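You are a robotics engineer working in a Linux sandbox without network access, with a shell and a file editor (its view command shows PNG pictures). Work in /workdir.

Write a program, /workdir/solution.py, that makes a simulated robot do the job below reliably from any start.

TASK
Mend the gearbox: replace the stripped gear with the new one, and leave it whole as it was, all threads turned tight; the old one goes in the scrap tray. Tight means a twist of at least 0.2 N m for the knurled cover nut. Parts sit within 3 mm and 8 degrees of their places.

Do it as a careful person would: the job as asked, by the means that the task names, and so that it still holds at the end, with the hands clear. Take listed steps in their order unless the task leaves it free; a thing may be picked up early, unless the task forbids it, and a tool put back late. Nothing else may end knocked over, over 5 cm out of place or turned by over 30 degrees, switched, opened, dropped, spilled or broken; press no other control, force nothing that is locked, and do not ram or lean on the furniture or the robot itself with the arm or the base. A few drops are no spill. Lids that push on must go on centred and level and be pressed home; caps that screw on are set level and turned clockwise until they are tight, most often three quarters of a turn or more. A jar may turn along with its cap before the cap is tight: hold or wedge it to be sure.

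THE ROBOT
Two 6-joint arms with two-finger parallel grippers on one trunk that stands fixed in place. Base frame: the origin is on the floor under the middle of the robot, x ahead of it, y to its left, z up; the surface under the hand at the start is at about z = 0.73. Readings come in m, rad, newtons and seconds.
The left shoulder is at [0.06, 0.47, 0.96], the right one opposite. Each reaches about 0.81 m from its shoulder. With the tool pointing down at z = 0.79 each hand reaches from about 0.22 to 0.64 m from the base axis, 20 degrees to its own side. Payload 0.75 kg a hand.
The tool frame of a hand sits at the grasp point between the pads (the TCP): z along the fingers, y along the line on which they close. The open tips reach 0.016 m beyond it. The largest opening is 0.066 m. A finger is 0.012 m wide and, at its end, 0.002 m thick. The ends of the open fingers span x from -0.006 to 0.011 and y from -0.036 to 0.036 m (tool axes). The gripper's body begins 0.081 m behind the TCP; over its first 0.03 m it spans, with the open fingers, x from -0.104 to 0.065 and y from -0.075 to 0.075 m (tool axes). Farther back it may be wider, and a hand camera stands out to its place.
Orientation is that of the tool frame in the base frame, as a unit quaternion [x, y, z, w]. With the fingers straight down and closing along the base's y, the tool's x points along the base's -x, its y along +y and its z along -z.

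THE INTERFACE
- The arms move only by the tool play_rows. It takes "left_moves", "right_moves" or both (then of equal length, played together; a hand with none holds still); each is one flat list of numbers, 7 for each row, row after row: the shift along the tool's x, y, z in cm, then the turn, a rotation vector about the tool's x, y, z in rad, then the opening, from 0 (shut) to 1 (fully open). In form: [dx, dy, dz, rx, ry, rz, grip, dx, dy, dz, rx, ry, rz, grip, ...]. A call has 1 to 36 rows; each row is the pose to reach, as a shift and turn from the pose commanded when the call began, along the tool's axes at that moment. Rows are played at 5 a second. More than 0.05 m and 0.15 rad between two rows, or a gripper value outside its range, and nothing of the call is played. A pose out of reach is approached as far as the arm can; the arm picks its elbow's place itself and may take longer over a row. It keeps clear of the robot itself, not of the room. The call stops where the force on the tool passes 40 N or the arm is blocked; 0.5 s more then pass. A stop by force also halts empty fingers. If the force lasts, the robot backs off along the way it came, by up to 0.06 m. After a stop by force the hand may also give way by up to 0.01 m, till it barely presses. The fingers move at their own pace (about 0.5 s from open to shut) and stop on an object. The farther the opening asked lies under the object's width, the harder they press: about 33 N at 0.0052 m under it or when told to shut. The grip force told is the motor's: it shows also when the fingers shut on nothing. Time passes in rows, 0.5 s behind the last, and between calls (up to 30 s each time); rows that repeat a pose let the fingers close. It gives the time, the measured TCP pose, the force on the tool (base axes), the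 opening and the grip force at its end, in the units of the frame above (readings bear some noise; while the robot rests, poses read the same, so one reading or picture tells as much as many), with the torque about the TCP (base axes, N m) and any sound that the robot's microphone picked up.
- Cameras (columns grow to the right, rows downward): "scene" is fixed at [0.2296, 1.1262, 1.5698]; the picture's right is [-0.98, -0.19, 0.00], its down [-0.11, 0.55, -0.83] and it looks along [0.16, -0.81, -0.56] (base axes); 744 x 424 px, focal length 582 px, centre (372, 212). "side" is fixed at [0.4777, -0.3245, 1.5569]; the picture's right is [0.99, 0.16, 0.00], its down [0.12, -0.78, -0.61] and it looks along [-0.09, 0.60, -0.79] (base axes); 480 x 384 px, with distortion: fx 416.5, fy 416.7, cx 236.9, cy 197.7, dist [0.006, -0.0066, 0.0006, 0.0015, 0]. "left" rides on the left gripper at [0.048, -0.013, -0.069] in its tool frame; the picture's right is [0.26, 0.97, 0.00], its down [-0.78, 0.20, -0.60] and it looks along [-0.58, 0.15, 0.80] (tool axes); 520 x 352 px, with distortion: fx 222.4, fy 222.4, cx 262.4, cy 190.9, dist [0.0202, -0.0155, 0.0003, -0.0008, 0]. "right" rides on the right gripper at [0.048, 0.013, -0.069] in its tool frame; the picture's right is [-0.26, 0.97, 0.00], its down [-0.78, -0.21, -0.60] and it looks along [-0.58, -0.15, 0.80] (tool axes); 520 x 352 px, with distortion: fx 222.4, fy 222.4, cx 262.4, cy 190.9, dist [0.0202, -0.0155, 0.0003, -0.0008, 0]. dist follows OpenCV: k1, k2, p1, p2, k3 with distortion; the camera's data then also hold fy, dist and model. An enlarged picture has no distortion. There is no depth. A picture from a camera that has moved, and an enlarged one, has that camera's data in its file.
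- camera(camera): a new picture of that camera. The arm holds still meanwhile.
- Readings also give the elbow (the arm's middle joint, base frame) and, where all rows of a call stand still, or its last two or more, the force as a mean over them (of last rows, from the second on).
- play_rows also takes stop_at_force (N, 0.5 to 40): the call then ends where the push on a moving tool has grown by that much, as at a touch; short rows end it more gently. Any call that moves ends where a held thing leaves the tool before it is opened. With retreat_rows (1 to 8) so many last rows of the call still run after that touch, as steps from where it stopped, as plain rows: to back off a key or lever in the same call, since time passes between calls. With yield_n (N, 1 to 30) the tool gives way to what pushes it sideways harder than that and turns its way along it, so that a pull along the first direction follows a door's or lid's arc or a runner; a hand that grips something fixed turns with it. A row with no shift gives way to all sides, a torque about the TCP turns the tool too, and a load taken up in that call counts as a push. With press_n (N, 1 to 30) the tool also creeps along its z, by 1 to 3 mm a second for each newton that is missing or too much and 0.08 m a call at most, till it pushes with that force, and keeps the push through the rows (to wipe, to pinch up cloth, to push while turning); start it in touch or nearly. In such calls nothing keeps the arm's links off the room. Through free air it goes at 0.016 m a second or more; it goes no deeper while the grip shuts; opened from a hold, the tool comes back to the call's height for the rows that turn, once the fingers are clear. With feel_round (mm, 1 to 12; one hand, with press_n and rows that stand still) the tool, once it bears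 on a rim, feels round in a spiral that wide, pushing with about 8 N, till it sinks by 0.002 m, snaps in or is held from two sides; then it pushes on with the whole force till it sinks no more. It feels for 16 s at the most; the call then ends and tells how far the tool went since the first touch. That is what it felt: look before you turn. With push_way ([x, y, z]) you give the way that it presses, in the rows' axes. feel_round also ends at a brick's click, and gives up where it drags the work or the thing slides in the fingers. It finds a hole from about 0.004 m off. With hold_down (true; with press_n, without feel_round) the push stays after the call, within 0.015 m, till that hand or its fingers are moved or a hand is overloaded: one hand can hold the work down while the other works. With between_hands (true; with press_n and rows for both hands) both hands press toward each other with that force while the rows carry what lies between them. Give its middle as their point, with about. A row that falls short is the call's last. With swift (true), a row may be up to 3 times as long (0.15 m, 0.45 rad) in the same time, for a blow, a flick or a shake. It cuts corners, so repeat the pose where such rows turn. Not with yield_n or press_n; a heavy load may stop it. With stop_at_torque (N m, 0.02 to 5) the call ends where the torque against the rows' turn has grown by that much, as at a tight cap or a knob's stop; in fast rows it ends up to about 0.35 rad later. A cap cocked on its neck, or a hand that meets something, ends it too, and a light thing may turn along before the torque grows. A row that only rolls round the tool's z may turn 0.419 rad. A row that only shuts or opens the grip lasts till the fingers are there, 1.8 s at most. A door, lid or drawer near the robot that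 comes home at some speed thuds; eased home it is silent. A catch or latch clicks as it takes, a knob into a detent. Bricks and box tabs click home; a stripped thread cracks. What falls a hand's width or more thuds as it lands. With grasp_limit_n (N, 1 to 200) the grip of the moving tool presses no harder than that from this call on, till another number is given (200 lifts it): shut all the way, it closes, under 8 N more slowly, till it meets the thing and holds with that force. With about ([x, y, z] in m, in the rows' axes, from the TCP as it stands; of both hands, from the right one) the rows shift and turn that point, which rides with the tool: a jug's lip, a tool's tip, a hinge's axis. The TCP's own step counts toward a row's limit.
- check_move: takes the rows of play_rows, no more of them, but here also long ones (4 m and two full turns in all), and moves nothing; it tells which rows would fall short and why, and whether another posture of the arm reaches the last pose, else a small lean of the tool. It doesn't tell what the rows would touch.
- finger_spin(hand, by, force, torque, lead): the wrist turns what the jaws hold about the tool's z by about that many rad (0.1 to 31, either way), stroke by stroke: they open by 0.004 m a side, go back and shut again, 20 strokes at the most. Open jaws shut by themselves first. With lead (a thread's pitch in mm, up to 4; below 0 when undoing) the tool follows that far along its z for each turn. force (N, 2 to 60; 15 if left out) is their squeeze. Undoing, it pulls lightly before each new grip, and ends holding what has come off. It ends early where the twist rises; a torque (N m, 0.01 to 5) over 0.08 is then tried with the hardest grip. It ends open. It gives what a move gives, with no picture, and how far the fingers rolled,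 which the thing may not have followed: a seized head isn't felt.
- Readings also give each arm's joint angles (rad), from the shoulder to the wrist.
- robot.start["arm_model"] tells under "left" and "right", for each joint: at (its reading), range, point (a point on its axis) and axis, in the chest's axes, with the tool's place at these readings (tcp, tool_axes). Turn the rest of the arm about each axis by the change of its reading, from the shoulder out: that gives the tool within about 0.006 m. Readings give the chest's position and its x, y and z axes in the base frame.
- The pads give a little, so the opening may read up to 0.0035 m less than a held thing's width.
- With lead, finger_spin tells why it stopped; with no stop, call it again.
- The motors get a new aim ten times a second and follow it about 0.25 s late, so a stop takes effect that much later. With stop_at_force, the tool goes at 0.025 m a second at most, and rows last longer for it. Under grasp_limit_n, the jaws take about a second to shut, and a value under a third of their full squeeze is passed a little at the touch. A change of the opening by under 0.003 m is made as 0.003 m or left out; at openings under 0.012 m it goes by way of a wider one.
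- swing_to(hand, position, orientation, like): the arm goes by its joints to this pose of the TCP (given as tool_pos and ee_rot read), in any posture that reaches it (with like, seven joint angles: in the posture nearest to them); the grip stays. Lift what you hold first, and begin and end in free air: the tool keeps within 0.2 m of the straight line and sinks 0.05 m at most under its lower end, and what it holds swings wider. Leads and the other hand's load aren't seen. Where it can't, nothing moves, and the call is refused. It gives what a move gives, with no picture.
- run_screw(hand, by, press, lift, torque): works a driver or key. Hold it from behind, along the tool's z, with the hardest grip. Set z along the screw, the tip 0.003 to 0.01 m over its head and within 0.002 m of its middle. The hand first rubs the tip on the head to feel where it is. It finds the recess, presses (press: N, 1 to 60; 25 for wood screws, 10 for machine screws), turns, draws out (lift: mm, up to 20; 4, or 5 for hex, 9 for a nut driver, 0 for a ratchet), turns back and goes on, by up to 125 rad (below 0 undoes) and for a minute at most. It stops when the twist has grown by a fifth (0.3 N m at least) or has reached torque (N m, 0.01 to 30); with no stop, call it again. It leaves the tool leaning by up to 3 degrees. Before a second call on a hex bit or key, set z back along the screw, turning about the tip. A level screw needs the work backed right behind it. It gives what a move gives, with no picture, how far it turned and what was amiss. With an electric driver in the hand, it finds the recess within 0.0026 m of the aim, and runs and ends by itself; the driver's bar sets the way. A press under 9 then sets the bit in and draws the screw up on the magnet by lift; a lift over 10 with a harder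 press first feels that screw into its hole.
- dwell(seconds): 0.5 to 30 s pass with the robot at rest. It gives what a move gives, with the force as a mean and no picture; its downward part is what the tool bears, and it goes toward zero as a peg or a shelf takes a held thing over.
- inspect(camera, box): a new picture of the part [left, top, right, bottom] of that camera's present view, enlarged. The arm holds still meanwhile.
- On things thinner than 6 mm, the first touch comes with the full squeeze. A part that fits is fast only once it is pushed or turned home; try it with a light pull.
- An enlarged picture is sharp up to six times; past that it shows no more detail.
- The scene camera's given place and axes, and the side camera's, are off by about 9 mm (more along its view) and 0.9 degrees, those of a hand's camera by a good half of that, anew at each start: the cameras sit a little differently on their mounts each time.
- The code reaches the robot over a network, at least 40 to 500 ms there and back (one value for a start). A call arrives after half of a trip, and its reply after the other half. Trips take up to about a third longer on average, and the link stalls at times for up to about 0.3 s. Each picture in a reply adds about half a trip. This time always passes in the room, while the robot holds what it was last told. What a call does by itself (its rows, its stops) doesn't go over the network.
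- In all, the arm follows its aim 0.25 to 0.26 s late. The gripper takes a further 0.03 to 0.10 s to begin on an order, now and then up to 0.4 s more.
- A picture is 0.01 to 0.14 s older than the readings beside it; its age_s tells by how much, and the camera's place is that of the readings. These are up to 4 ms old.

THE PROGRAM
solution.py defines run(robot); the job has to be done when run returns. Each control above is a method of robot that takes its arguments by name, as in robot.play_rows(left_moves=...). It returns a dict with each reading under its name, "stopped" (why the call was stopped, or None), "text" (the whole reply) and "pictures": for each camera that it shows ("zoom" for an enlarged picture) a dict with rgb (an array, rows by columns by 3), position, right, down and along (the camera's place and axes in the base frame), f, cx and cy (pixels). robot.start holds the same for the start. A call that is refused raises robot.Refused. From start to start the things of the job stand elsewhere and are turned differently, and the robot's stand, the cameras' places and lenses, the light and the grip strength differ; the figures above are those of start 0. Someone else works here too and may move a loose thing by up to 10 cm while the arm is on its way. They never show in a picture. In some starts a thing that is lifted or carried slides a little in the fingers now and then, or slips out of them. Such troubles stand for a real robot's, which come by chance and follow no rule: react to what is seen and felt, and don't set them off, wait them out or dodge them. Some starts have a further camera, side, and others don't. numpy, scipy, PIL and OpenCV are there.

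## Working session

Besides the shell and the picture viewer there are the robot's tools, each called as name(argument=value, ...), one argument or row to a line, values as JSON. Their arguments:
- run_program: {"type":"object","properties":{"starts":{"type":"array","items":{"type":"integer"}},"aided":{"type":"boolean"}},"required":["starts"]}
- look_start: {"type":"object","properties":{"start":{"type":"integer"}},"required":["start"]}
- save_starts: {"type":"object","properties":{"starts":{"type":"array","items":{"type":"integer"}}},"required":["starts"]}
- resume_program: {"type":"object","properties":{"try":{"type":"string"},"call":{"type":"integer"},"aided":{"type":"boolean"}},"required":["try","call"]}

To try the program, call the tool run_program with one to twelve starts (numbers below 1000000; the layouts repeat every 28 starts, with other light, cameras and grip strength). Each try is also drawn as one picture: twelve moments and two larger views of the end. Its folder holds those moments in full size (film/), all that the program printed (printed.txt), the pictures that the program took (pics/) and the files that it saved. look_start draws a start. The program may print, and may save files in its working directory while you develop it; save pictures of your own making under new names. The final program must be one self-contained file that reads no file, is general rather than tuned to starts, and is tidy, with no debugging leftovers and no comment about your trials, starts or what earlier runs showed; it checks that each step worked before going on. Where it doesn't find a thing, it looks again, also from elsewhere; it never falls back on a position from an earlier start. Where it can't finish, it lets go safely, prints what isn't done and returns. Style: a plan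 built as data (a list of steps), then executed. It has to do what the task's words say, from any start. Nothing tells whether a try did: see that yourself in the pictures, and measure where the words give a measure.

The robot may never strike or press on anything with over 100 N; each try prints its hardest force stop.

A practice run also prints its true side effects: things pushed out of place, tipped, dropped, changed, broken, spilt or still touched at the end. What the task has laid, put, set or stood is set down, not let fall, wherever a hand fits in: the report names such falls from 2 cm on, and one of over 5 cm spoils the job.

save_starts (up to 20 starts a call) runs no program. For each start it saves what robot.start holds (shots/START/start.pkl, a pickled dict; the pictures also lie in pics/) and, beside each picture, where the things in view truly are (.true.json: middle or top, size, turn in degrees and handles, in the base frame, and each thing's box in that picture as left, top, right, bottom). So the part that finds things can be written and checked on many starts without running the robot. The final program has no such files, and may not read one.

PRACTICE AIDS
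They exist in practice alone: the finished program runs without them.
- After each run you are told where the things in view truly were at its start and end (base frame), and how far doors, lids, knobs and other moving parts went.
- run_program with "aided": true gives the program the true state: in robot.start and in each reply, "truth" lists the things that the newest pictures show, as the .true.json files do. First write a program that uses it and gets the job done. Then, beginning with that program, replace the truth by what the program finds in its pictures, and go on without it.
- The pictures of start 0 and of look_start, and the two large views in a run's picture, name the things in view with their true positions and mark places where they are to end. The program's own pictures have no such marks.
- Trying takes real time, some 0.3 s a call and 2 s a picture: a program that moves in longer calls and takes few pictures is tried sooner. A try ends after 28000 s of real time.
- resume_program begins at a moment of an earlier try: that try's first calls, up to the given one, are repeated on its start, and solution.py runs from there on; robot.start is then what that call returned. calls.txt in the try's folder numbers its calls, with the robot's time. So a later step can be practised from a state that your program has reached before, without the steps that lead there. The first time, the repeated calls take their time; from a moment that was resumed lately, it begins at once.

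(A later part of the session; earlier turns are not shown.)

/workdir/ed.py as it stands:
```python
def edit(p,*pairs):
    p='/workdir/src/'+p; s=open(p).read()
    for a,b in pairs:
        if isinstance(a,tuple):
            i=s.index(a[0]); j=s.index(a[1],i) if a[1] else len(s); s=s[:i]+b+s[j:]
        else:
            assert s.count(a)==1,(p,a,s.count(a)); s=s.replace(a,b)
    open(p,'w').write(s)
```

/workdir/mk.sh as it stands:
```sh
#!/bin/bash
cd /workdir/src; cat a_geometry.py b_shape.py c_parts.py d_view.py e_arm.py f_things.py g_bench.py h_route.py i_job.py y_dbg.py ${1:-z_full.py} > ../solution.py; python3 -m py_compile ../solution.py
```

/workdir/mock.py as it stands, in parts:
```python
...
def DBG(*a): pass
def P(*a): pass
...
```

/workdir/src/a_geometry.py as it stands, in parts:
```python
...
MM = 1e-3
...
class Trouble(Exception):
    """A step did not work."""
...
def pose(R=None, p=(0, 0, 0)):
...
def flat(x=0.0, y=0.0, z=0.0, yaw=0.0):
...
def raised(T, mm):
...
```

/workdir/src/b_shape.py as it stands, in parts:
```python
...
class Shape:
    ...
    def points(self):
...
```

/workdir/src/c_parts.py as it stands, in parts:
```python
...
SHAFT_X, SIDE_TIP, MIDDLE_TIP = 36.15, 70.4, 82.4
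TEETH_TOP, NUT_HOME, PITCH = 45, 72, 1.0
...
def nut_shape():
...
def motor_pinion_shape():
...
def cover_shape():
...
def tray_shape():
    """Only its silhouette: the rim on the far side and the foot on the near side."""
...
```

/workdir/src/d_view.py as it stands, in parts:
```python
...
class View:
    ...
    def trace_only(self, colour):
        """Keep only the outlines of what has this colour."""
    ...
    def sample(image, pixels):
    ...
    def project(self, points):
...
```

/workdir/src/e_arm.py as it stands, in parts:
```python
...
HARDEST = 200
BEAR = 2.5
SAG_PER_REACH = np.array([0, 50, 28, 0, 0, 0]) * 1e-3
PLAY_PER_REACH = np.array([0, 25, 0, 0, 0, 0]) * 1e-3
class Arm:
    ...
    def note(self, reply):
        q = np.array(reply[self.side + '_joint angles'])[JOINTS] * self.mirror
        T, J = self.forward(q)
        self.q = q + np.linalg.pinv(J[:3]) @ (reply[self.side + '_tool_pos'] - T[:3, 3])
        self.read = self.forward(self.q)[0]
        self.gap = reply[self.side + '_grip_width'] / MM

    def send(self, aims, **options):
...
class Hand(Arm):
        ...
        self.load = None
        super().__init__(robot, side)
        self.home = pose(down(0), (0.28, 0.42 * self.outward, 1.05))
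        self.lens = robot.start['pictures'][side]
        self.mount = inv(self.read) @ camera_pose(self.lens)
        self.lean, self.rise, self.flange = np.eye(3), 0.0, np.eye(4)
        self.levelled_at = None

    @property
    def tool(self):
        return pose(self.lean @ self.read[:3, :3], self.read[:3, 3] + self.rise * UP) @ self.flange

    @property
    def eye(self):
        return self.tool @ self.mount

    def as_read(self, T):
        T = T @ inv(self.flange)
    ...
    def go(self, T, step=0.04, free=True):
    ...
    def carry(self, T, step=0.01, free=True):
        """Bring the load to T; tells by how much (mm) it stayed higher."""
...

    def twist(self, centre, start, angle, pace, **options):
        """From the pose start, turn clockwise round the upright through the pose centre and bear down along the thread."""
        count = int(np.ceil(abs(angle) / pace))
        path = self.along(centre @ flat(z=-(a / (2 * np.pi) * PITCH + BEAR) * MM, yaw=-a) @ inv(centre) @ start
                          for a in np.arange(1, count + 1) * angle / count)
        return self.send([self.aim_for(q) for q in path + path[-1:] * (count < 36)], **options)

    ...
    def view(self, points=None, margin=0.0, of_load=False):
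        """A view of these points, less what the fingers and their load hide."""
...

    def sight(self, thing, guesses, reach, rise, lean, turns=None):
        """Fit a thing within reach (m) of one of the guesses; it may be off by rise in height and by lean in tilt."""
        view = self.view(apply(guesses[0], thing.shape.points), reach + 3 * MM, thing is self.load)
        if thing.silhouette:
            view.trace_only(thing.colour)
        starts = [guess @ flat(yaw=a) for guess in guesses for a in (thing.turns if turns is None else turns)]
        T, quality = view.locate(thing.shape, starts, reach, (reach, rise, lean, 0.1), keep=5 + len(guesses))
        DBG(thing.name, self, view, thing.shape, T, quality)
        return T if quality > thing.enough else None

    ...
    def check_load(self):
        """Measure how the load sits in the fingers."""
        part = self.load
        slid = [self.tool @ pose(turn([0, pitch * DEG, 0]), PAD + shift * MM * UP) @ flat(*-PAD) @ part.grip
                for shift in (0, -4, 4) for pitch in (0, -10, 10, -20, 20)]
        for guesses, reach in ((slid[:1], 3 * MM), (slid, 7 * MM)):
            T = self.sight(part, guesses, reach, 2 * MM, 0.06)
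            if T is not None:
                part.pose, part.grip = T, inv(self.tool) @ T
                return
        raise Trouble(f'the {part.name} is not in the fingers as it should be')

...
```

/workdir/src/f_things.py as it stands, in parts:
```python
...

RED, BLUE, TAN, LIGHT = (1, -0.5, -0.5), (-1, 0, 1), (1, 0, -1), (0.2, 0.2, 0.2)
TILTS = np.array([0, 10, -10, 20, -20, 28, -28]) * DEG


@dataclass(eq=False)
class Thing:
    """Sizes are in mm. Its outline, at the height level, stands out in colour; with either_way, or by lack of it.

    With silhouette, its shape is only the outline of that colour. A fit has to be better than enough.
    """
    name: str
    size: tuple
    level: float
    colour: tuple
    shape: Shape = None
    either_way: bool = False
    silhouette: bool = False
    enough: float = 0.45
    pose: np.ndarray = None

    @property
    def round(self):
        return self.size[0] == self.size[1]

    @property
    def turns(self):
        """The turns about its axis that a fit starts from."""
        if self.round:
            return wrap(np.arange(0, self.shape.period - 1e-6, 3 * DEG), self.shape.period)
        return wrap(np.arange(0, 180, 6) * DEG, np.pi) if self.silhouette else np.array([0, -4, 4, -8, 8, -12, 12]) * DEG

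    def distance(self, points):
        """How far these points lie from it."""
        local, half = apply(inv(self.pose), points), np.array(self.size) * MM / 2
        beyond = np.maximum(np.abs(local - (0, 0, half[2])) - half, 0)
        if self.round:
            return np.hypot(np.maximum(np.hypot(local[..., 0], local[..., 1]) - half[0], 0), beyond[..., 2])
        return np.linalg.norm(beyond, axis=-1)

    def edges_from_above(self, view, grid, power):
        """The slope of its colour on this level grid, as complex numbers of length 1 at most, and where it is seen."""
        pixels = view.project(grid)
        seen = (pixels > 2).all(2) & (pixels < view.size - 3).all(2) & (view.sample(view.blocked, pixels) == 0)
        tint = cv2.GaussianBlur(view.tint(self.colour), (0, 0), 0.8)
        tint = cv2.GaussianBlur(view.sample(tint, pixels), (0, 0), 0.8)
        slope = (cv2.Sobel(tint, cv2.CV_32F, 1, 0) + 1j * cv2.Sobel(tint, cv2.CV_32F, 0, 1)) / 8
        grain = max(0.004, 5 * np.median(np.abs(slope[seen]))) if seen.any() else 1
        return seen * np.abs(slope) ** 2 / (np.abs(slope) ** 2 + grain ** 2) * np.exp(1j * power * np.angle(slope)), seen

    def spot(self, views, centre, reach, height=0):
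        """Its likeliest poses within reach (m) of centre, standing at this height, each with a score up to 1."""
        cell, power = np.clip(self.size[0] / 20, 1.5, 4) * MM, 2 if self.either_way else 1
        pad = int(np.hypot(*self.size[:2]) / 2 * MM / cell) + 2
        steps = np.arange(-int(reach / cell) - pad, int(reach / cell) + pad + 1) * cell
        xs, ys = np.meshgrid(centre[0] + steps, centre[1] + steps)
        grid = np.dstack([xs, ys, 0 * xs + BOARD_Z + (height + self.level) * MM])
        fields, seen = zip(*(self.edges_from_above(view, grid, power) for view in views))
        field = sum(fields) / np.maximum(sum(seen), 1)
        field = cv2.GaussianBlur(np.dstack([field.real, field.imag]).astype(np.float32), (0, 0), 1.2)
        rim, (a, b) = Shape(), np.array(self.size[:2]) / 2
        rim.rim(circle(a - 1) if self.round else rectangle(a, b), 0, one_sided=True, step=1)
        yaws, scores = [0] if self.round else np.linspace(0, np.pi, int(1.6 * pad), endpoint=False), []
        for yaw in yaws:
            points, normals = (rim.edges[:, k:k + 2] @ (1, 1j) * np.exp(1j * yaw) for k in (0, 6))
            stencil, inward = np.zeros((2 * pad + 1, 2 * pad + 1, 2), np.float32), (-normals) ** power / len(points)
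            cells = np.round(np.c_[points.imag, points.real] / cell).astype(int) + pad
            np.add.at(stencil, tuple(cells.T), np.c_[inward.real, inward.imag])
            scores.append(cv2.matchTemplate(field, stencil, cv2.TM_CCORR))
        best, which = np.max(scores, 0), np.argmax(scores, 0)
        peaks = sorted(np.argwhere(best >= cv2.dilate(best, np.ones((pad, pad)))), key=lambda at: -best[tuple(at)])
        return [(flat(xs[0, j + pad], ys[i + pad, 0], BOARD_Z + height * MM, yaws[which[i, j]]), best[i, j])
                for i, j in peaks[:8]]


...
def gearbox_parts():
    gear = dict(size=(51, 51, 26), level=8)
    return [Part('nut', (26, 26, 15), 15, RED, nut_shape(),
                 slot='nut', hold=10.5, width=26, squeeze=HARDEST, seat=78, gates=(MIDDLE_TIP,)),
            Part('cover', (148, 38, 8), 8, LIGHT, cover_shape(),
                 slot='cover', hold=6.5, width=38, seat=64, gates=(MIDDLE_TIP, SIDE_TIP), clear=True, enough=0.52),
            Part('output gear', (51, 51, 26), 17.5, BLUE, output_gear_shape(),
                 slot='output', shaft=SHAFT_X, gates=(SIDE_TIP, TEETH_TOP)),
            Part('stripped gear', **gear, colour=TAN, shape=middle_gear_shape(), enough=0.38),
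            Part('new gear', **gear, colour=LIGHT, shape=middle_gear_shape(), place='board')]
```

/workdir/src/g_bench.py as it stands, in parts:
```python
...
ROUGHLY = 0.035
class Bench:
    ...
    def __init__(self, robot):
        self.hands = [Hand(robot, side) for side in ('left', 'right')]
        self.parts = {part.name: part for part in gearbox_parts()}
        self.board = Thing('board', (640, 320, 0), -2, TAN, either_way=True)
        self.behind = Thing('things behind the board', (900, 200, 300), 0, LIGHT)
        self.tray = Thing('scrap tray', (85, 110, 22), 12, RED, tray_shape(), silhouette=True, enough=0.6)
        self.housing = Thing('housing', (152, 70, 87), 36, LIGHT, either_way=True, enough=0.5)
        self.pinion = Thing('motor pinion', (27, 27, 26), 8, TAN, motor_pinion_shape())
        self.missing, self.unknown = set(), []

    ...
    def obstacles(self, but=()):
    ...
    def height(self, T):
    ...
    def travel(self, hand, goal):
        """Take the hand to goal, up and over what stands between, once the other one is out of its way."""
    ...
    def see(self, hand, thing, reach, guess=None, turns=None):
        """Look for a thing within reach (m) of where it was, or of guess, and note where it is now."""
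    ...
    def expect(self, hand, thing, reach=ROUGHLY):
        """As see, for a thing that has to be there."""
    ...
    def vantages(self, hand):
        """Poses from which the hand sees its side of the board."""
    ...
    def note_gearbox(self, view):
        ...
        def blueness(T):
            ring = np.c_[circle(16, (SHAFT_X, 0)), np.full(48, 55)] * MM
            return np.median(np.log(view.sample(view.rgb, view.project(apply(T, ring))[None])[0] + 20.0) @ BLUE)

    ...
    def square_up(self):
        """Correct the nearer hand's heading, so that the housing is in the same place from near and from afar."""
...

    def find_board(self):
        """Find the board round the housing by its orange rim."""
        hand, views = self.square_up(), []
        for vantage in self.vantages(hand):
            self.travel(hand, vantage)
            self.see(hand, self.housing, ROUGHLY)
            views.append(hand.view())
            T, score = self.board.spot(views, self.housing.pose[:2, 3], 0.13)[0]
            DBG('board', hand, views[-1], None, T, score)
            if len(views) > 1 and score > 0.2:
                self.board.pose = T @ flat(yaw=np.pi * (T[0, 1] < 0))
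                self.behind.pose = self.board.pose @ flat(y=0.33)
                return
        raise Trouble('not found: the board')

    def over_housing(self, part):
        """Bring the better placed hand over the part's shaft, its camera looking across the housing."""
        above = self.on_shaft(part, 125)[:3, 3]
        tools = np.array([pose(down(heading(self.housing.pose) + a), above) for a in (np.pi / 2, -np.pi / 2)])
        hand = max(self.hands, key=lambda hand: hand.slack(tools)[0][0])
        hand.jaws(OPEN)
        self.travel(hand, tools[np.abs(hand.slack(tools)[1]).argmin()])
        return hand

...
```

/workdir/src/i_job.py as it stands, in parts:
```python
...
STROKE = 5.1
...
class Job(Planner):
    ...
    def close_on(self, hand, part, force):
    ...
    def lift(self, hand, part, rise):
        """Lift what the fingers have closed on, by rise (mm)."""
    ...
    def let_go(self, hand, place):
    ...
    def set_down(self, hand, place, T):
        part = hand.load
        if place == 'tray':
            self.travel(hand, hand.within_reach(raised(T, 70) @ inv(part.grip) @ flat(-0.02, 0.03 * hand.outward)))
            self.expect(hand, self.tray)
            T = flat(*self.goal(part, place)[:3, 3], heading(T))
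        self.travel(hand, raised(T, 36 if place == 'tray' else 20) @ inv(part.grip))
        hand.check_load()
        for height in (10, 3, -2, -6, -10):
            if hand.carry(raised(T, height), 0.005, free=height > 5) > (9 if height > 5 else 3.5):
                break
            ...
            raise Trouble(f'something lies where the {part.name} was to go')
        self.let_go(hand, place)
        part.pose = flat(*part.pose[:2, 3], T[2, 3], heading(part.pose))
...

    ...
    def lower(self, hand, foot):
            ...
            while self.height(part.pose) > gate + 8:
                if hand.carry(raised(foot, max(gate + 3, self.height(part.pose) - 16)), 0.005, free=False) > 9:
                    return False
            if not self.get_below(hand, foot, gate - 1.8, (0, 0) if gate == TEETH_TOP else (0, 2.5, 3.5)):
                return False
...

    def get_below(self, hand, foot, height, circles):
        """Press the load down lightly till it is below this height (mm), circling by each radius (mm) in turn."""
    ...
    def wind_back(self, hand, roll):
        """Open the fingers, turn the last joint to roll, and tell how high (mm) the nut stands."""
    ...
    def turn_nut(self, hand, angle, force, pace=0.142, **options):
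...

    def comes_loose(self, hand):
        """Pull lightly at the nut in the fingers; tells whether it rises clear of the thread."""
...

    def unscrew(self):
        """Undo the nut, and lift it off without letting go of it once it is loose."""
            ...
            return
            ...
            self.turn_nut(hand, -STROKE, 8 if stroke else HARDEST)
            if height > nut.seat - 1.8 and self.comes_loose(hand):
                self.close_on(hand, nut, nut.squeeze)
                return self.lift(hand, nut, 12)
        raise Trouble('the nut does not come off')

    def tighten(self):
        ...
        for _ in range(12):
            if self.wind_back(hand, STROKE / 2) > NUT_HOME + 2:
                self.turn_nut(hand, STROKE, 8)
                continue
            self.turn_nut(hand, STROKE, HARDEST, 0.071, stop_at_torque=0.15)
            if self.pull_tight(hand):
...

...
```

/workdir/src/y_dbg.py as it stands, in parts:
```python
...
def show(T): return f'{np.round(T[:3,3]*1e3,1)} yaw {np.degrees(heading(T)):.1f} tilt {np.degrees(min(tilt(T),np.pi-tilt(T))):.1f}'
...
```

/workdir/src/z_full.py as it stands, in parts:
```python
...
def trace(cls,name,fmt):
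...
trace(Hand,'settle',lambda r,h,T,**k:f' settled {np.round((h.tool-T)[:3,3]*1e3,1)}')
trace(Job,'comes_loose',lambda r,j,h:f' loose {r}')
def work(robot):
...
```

```bash
cd /workdir && cp -r src dev/src_020 && python3 - <<'E'
from ed import edit
edit('e_arm.py',
("BEAR = 2.5\n",""),
("        self.gap = reply[self.side + '_grip_width'] / MM\n","        self.gap, self.push = reply[self.side + '_grip_width'] / MM, reply[self.side + '_force'][2]\n"),
("""    def twist(self, centre, start, angle, pace, **options):
        \"\"\"From the pose start, turn clockwise round the upright through the pose centre and bear down along the thread.\"\"\"
""","""    def twist(self, centre, start, angle, pace, bear=2.5, **options):
        \"\"\"From start, screw clockwise round the upright through centre, aiming lower by bear (mm) to keep it pressed.\"\"\"
"""),
("PITCH + BEAR)","PITCH + bear)"),
("""    def sight(self, thing, guesses, reach, rise, lean, turns=None):""","""    def sight(self, thing, guesses, reach, rise, lean, turns=None, margin=0.0):"""),
("""        starts = [guess @ flat(yaw=a) for guess in guesses for a in (thing.turns if turns is None else turns)]
""","""        turns, shifts = thing.turns if turns is None else turns, (0,) if thing is self.load else thing.lookalikes
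        starts = [guess @ flat(x * MM, yaw=a) for guess in guesses for x in shifts for a in turns]
"""),
("return T if quality > thing.enough else None","return T if quality > thing.enough + margin else None"),
("""        for guesses, reach in ((slid[:1], 3 * MM), (slid, 7 * MM)):
            T = self.sight(part, guesses, reach, 2 * MM, 0.06)
""","""        for guesses, reach, margin in ((slid[:1], 3 * MM, 0.15), (slid, 7 * MM, 0)):
            T = self.sight(part, guesses, reach, 2 * MM, 0.06, margin=margin)
"""),
("view.trace_only(thing.colour)","view.trace_only(thing.cues[0].colour)"),
)
edit('f_things.py',
("""RED, BLUE, TAN, LIGHT = (1, -0.5, -0.5), (-1, 0, 1), (1, 0, -1), (0.2, 0.2, 0.2)
TILTS""","""TILTS"""),
(("@dataclass(eq=False)\nclass Thing:","    @property\n    def round"),'''@dataclass
class Cue:
    """An outline with more of a colour inside than outside; with power 2, also the other way round.

    A slope of that colour counts where it is more than grain times the usual one.
    """
    colour: tuple
    power: int = 1
    grain: float = 5

    def edges(self, view, grid):
        """The colour's slope on this level grid, as complex numbers of length 1 at most, and where it is seen."""
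        pixels = view.project(grid)
        seen = (pixels > 2).all(2) & (pixels < view.size - 3).all(2) & (view.sample(view.blocked, pixels) == 0)
        tint = cv2.GaussianBlur(view.tint(self.colour), (0, 0), 0.8)
        tint = cv2.GaussianBlur(view.sample(tint, pixels), (0, 0), 0.8)
        slope = (cv2.Sobel(tint, cv2.CV_32F, 1, 0) + 1j * cv2.Sobel(tint, cv2.CV_32F, 0, 1)) / 8
        grain = self.grain * max(8e-4, np.median(np.abs(slope[seen]))) if seen.any() else 1
        strength = np.abs(slope) ** 2 / (np.abs(slope) ** 2 + grain ** 2)
        return seen * strength * np.exp(1j * self.power * np.angle(slope)), seen

    def field(self, views, grid):
        """The mean of its edges in these views, as a picture with two channels."""
        edges, seen = zip(*(self.edges(view, grid) for view in views))
        mean = sum(edges) / np.maximum(sum(seen), 1)
        return cv2.GaussianBlur(np.dstack([mean.real, mean.imag]).astype(np.float32), (0, 0), 1.2)

    def stencil(self, points, normals, pad):
        """What its field is like round an outline, whose points (in cells) and normals are complex numbers."""
        stencil, inward = np.zeros((2 * pad + 1, 2 * pad + 1, 2), np.float32), (-normals) ** self.power / len(points)
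        cells = np.round(np.c_[points.imag, points.real]).astype(int) + pad
        np.add.at(stencil, tuple(cells.T), np.c_[inward.real, inward.imag])
        return stencil


RED, BLUE, TAN, LIGHT = Cue((1, -0.5, -0.5)), Cue((-1, 0, 1)), Cue((1, 0, -1)), Cue((0.2, 0.2, 0.2))
CONTRAST, TAN_RIM, FAINTLY_DARK = Cue(LIGHT.colour, 2), Cue(TAN.colour, 2, 2), Cue((-1, -1, -1), 1, 2)


@dataclass(eq=False)
class Thing:
    """Sizes are in mm. Its outline, at the height level, stands out by its cues.

    With silhouette, its shape is only the outline of the first cue's colour. A fit has to be better than enough.
    Its shape fits it fairly well when shifted lengthwise by any of the lookalikes.
    """
    name: str
    size: tuple
    level: float = 0
    cues: tuple = ()
    shape: Shape = None
    silhouette: bool = False
    enough: float = 0.45
    lookalikes: tuple = (0,)
    pose: np.ndarray = None

'''),
(("    def edges_from_above(","    def spot("),""),
("cell, power = np.clip(self.size[0] / 20, 1.5, 4) * MM, 2 if self.either_way else 1","cell = np.clip(self.size[0] / 20, 1.5, 4) * MM"),
(("        fields, seen = zip(*(self.edges_from_above","        rim, (a, b)"),"        fields = [cue.field(views, grid) for cue in self.cues]\n"),
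(("            stencil, inward = np.zeros((2 * pad + 1, 2 * pad + 1, 2), np.float32), (-normals) ** power","        best, which"),
"""            scores.append(np.mean([cv2.matchTemplate(field, cue.stencil(points / cell, normals, pad), cv2.TM_CCORR)
                                   for cue, field in zip(self.cues, fields)], 0))
"""),
("15, RED, nut_shape()","15, (RED,), nut_shape()"),
("8, LIGHT, cover_shape(),","8, (LIGHT,), cover_shape(), lookalikes=(0, -SHAFT_X, SHAFT_X),"),
("clear=True, enough=0.52","clear=True"),
("17.5, BLUE,","17.5, (BLUE,),"),
("colour=TAN,","cues=(TAN,),"),("colour=LIGHT,","cues=(LIGHT,),"),
)
edit('g_bench.py',
("-2, TAN, either_way=True)","-2, (TAN_RIM, FAINTLY_DARK))"),
("(900, 200, 300), 0, LIGHT)","(900, 200, 300))"),
("12, RED, tray_shape()","12, (RED,), tray_shape()"),
("36, LIGHT, either_way=True, enough=0.5)","36, (CONTRAST,), enough=0.47)"),
("(27, 27, 26), 8, TAN, motor_pinion_shape())","(27, 27, 26), shape=motor_pinion_shape())"),
("+ 20.0) @ BLUE)","+ 20.0) @ BLUE.colour)"),
(('    def find_board(self):','    def over_housing('),'''    def find_board(self):
        """Find the outline of the board, on which the housing, the tray and the new gear stand."""
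        hand, views = self.square_up(), []
        for vantage in self.vantages(hand):
            self.travel(hand, vantage)
            self.see(hand, self.housing, ROUGHLY)
            views.append(hand.view())
            DBG('board', hand, views[-1], None, flat(), 0)
        T, score = self.board.spot(views, self.housing.pose[:2, 3], 0.16)[0]
        P('  fit boards', f'q={score:.2f}', show(T))
        self.board.pose = T @ flat(yaw=np.pi * (T[0, 1] < 0))
        self.behind.pose = self.board.pose @ flat(y=0.33)
        if score < 0.12 or max(self.board.distance(thing.pose[:3, 3]) for thing in self.obstacles([self.behind])) > 0.01:
            raise Trouble('not found: the board')

'''),
)
edit('i_job.py',
(("        for height in (10, 3, -2, -6, -10):","        self.let_go(hand, place)"),"""        for height in (10, 3, -1, -4, -7, -10):
            if hand.carry(raised(T, height), 0.005, free=height > 5) > (9 if height > 5 else 4) or hand.push > 3:
                break
        if not -7.5 * MM < part.pose[2, 3] - T[2, 3] < 12 * MM:
            if place == 'board':
                self.unknown.append(Thing('something', (70, 70, 30), pose=T))
            raise Trouble(f'the {part.name} finds no rest at the height of the {place}')
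"""),
("""                if hand.carry(raised(foot, max(gate + 3, self.height(part.pose) - 16)), 0.005, free=False) > 9:
                    return False
""","""                caught = hand.carry(raised(foot, max(gate + 3, self.height(part.pose) - 10)), 0.005, free=False) > 5
                if caught and not self.get_below(hand, foot, self.height(part.pose) - 1.8, (1.5, 2.5)):
                    return False
"""),
(("    def comes_loose(self, hand):","    def unscrew("),'''    def is_off(self, hand):
        """Whether the nut in the fingers stands clear of the thread."""
        nut = self.parts['nut']
        self.expect(hand, self.housing, 4 * MM)
        T = hand.sight(nut, [raised(nut.pose, rise) for rise in (-1, 1, 3, 5)], 4 * MM, 1.5 * MM, 0.05)
        if T is None or self.height(T) < nut.seat + 1.5:
            return False
        nut.pose = T
        return True

    def take_nut(self, hand):
        nut = self.parts['nut']
        self.close_on(hand, nut, nut.squeeze)
        self.lift(hand, nut, 12)

'''),
("""            if height > nut.seat - 1.8 and self.comes_loose(hand):
                self.close_on(hand, nut, nut.squeeze)
                return self.lift(hand, nut, 12)
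""","""            if height > nut.seat - 1.8:
                start = hand.tool
                hand.go(raised(start, 5), 0.004, free=False)
                if self.is_off(hand):
                    return self.take_nut(hand)
                hand.go(start, 0.004, free=False)
"""),
("""            if self.wind_back(hand, STROKE / 2) > NUT_HOME + 2:
                self.turn_nut(hand, STROKE, 8)
                continue
""","""            height = self.wind_back(hand, STROKE / 2)
            if height > NUT_HOME + 2:
                loose = height > nut.seat - 0.8
                self.turn_nut(hand, STROKE, 8, bear=4.5 if loose else 2.5)
                if loose and self.is_off(hand):
                    self.take_nut(hand)
                    raise Trouble('the nut did not take the thread')
                continue
"""),
)
edit('z_full.py',("trace(Job,'comes_loose',lambda r,j,h:f' loose {r}')","trace(Job,'is_off',lambda r,j,h:f' off {r}')"))
E
./mk.sh && cat mock.py | head -120
```

```text
import json,pickle,glob,time,sys
src=''.join(open(f).read() for f in sorted(glob.glob('/workdir/src/[a-i]_*.py')))
exec(src)
SAG_PER_REACH*=0; PLAY_PER_REACH*=0
def DBG(*a): pass
def P(*a): pass
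def STEP(*a): pass
class Fake:
    class Refused(Exception): pass
    def __init__(s,n):
        s.start=pickle.load(open(f'shots/{n}/start.pkl','rb')); s.arm={k:Arm(s,k) for k in('left','right')}
        s.cmd={k:a.read for k,a in s.arm.items()}; s.q={k:a.q for k,a in s.arm.items()}; s.gap={k:66 for k in s.arm}; s.held={k:None for k in s.arm}
        tr={}
        for f in glob.glob(f'shots/{n}/pics/*.true.json'):
            for t in json.load(open(f))['things']: tr[t['name']]=t
        tp=lambda t:flat(*t['centre'][:2],BOARD_Z,np.radians(t['yaw']))
        H=s.H=tp(tr['gearbox housing'])
        s.T={'housing':H,'new gear':tp(tr['new gear']),'scrap tray':tp(tr['scrap tray']) if 'scrap tray' in tr else flat(.36,-.08,BOARD_Z),'board':tp(tr['grey project board']) if 'grey project board' in tr else flat(.37,.17,BOARD_Z,-1.57),
          'nut':H@flat(z=.072),'cover':H@flat(z=.064),'output gear':H@flat(.03615,0,.037),'stripped gear':H@flat(z=.037),'motor pinion':H@flat(-.03615,0,.037)}
        s.parts={p.name:p for p in gearbox_parts()}; s.calls=0; s.t=0; s.free=False; s.pics=0
    def play_rows(s,left_moves=None,right_moves=None,**o):
        k='left' if left_moves else 'right'; rows=np.reshape(left_moves or right_moves,(-1,7)); A=s.arm[k]; s.calls+=1; s.t+=len(rows)*.2+.8
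        prev=base=s.cmd[k]; stopped=None; tz=0
        for r in rows:
            T=base@pose(turn(r[3:6]),r[:3]/100); d,a=apart(prev,T); v=turn_vector((inv(prev)@T)[:3,:3])
            if d>.05 or a>(0.419 if np.hypot(*v[:2])<.01 else .15): raise s.Refused(f'row {d} {a}')
            q=A.solve(T,s.q[k]); assert q is not None and (q>A.limits[:,0]).all() and (q<A.limits[:,1]).all(),('IK',k,q,T[:3,3])
            s.q[k]=q; prev=T
            if s.held[k] and s.held[k][0]=='nut' and not s.free:
                s.T['nut']=raised(s.T['nut'],-v[2]/2/np.pi); h=(s.T['nut'][2,3]-BOARD_Z)/MM
                if h>78: s.T['nut']=raised(s.T['nut'],78-h)
                if h<72:
                    s.T['nut']=raised(s.T['nut'],72-h); tz=.35
                    if 'stop_at_torque' in o: stopped='torque'; break
        s.cmd[k]=T; real=T
        if s.held[k]:
            n,g=s.held[k]; p=s.parts[n]; W=T@g
            if n=='nut' and not s.free:
                if s.T['nut'][2,3]>BOARD_Z+.0779 and W[2,3]>s.T['nut'][2,3]+.002: s.free=True
                else: real=flat(z=s.T['nut'][2,3]-W[2,3])@T
            if n!='nut' or s.free:
                floor=BOARD_Z+MM*(p.seat if aside(W,s.H)<.045 else 4 if aside(W,s.T['scrap tray'])<.03 else 0)
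                real=flat(z=max(0,floor-W[2,3]))@T; s.T[n]=real@g
        if rows[-1,6]>0:
            s.gap[k]=rows[-1,6]*66
            if s.held[k] and s.held[k][0]=='nut' and aside(s.T['nut'],s.H)<.004: s.free=False
            s.held[k]=None
        elif not s.held[k]:
            s.gap[k]=0
            for n,p in s.parts.items():
                if np.linalg.norm(apply(s.T[n],UP*p.hold*MM)-apply(T,PAD))<.006: s.held[k]=(n,inv(T)@s.T[n]); s.gap[k]=p.width-1
        q=A.solve(real,s.q[k]); Q=np.insert(q*A.mirror,2,0)
        return {'stopped':stopped,k+'_joint angles':Q,k+'_tool_pos':real[:3,3],k+'_grip_width':s.gap[k]*MM,k+'_ft_torque':[0,0,tz]}
def sight(h,thing,guesses,reach,*a,**k):
    F.pics+=1; T=F.T[thing.name]
    return T if min(apart(T,g)[0] for g in guesses)<reach+.006 else None
def view(h,*a,**k): F.pics+=1; return type('V',(),{})()
Hand.sight=sight; Hand.view=view; Hand.calibrate=lambda h:None
Thing.spot=lambda t,views,c,r,height=0:[(F.T[t.name],.9)]
def note_gearbox(s,v):
    for p in s.parts.values():
        if p.place=='seat': p.pose=F.T[p.name]
Bench.note_gearbox=note_gearbox
pk=Job.pick; sd=Job.set_down; mt=Job.mount
tl=lambda T:f'{(np.pi-tilt(T))/DEG:.0f}'.replace('0','',1) if np.pi-tilt(T)<.02 else f'/{(np.pi-tilt(T))/DEG:.0f}'
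def pick(s,p,h,g): OUT.append(f'| {h.side[0].upper()}{tl(p.pose@g)} {p.name[:3]}'); pk(s,p,h,g)
def set_down(s,h,pl,T): OUT.append(f'>{"tray" if pl=="tray" else "(%.2f,%.2f)"%tuple(T[:2,3])}'); sd(s,h,pl,T)
def mount(s,h,T): OUT.append('>S'); mt(s,h,T)
Job.pick,Job.set_down,Job.mount=pick,set_down,mount
for n in map(int,sys.argv[1:]):
    F=Fake(n); OUT=[]; t0=time.time(); job=Job(F)
    for h in job.hands: h.sag*=0; h.play*=0; h.aim=h.read
    try: execute(job)
    except AssertionError as e: print(e,[h.q for h in job.hands])
    print(n,F.calls,F.pics,round(F.t),f'{time.time()-t0:.0f}s',' '.join(OUT))
```

```bash
cd /workdir && python3 - <<'E'
from ed import edit
edit('f_things.py',
(("    def spot(","        cell = np.clip"),'''    def spot(self, views, centre, reach, height=0, under=()):
        """Its likeliest poses at this height, within reach (m) of centre and under these points, with scores up to 1."""
'''),
("""            scores.append(np.mean([cv2.matchTemplate(field, cue.stencil(points / cell, normals, pad), cv2.TM_CCORR)
                                   for cue, field in zip(self.cues, fields)], 0))
""","""            score = np.mean([cv2.matchTemplate(field, cue.stencil(points / cell, normals, pad), cv2.TM_CCORR)
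                             for cue, field in zip(self.cues, fields)], 0)
            for x, y, _ in under:
                local = (xs - x + 1j * (ys - y))[pad:-pad, pad:-pad] * np.exp(-1j * yaw) / MM
                score *= (np.abs(local.real) < a - 20) & (np.abs(local.imag) < b - 20)
            scores.append(score)
"""))
edit('g_bench.py',
(("        T, score = self.board.spot(views","    def over_housing("),'''        under = [thing.pose[:3, 3] for thing in self.obstacles([self.behind])]
        T, score = self.board.spot(views, self.housing.pose[:2, 3], 0.16, under=under)[0]
        P('  fit boards', f'q={score:.2f}', show(T))
        if score < 0.1:
            raise Trouble('not found: the board')
        self.board.pose = T @ flat(yaw=np.pi * (T[0, 1] < 0))
        self.behind.pose = self.board.pose @ flat(y=0.33)

'''))
E
sed -i "s/Thing.spot=lambda t,views,c,r,height=0:/Thing.spot=lambda t,views,c,r,height=0,under=0:/; s/k+'_ft_torque':\[0,0,tz\]/k+'_ft_torque':[0,0,tz],k+'_force':[0,0,0]/; s/^def P(\*a): pass/def P(*a): pass\ndef show(*a): pass/" mock.py; ./mk.sh; python3 mock.py 0 3 13; sed -n '/def spot/,/peaks\[:8\]/p' src/f_things.py
```

```text
The gearbox is mended.
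0 334 112 827 6s >(0.51,0.43) | L cov >(0.54,0.26) | L out >(0.43,0.41) | L/10 str >tray | L new >S | L out >S | L cov >S | L nut >S
The gearbox is mended.
3 339 112 860 5s >(0.30,0.19) | L cov >(0.29,0.06) | L out >(0.36,0.23) | R/28 str >tray | R/28 new >S | L out >S | L cov >S | L nut >S
The gearbox is mended.
13 378 122 936 6s >(0.42,0.33) | L cov >(0.40,0.23) | L out >(0.50,0.33) | L str >(0.35,-0.02) | R str >tray | R/10 new >(0.35,-0.02) | L new >S | L out >S | L cov >S | L nut >S
    def spot(self, views, centre, reach, height=0, under=()):
        """Its likeliest poses at this height, within reach (m) of centre and under these points, with scores up to 1."""
        cell = np.clip(self.size[0] / 20, 1.5, 4) * MM
        pad = int(np.hypot(*self.size[:2]) / 2 * MM / cell) + 2
        steps = np.arange(-int(reach / cell) - pad, int(reach / cell) + pad + 1) * cell
        xs, ys = np.meshgrid(centre[0] + steps, centre[1] + steps)
        grid = np.dstack([xs, ys, 0 * xs + BOARD_Z + (height + self.level) * MM])
        fields = [cue.field(views, grid) for cue in self.cues]
        rim, (a, b) = Shape(), np.array(self.size[:2]) / 2
        rim.rim(circle(a - 1) if self.round else rectangle(a, b), 0, one_sided=True, step=1)
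        yaws, scores = [0] if self.round else np.linspace(0, np.pi, int(1.6 * pad), endpoint=False), []
        for yaw in yaws:
            points, normals = (rim.edges[:, k:k + 2] @ (1, 1j) * np.exp(1j * yaw) for k in (0, 6))
            score = np.mean([cv2.matchTemplate(field, cue.stencil(points / cell, normals, pad), cv2.TM_CCORR)
                             for cue, field in zip(self.cues, fields)], 0)
            for x, y, _ in under:
                local = (xs - x + 1j * (ys - y))[pad:-pad, pad:-pad] * np.exp(-1j * yaw) / MM
                score *= (np.abs(local.real) < a - 20) & (np.abs(local.imag) < b - 20)
            scores.append(score)
        best, which = np.max(scores, 0), np.argmax(scores, 0)
        peaks = sorted(np.argwhere(best >= cv2.dilate(best, np.ones((pad, pad)))), key=lambda at: -best[tuple(at)])
        return [(flat(xs[0, j + pad], ys[i + pad, 0], BOARD_Z + height * MM, yaws[which[i, j]]), best[i, j])
                for i, j in peaks[:8]]
```

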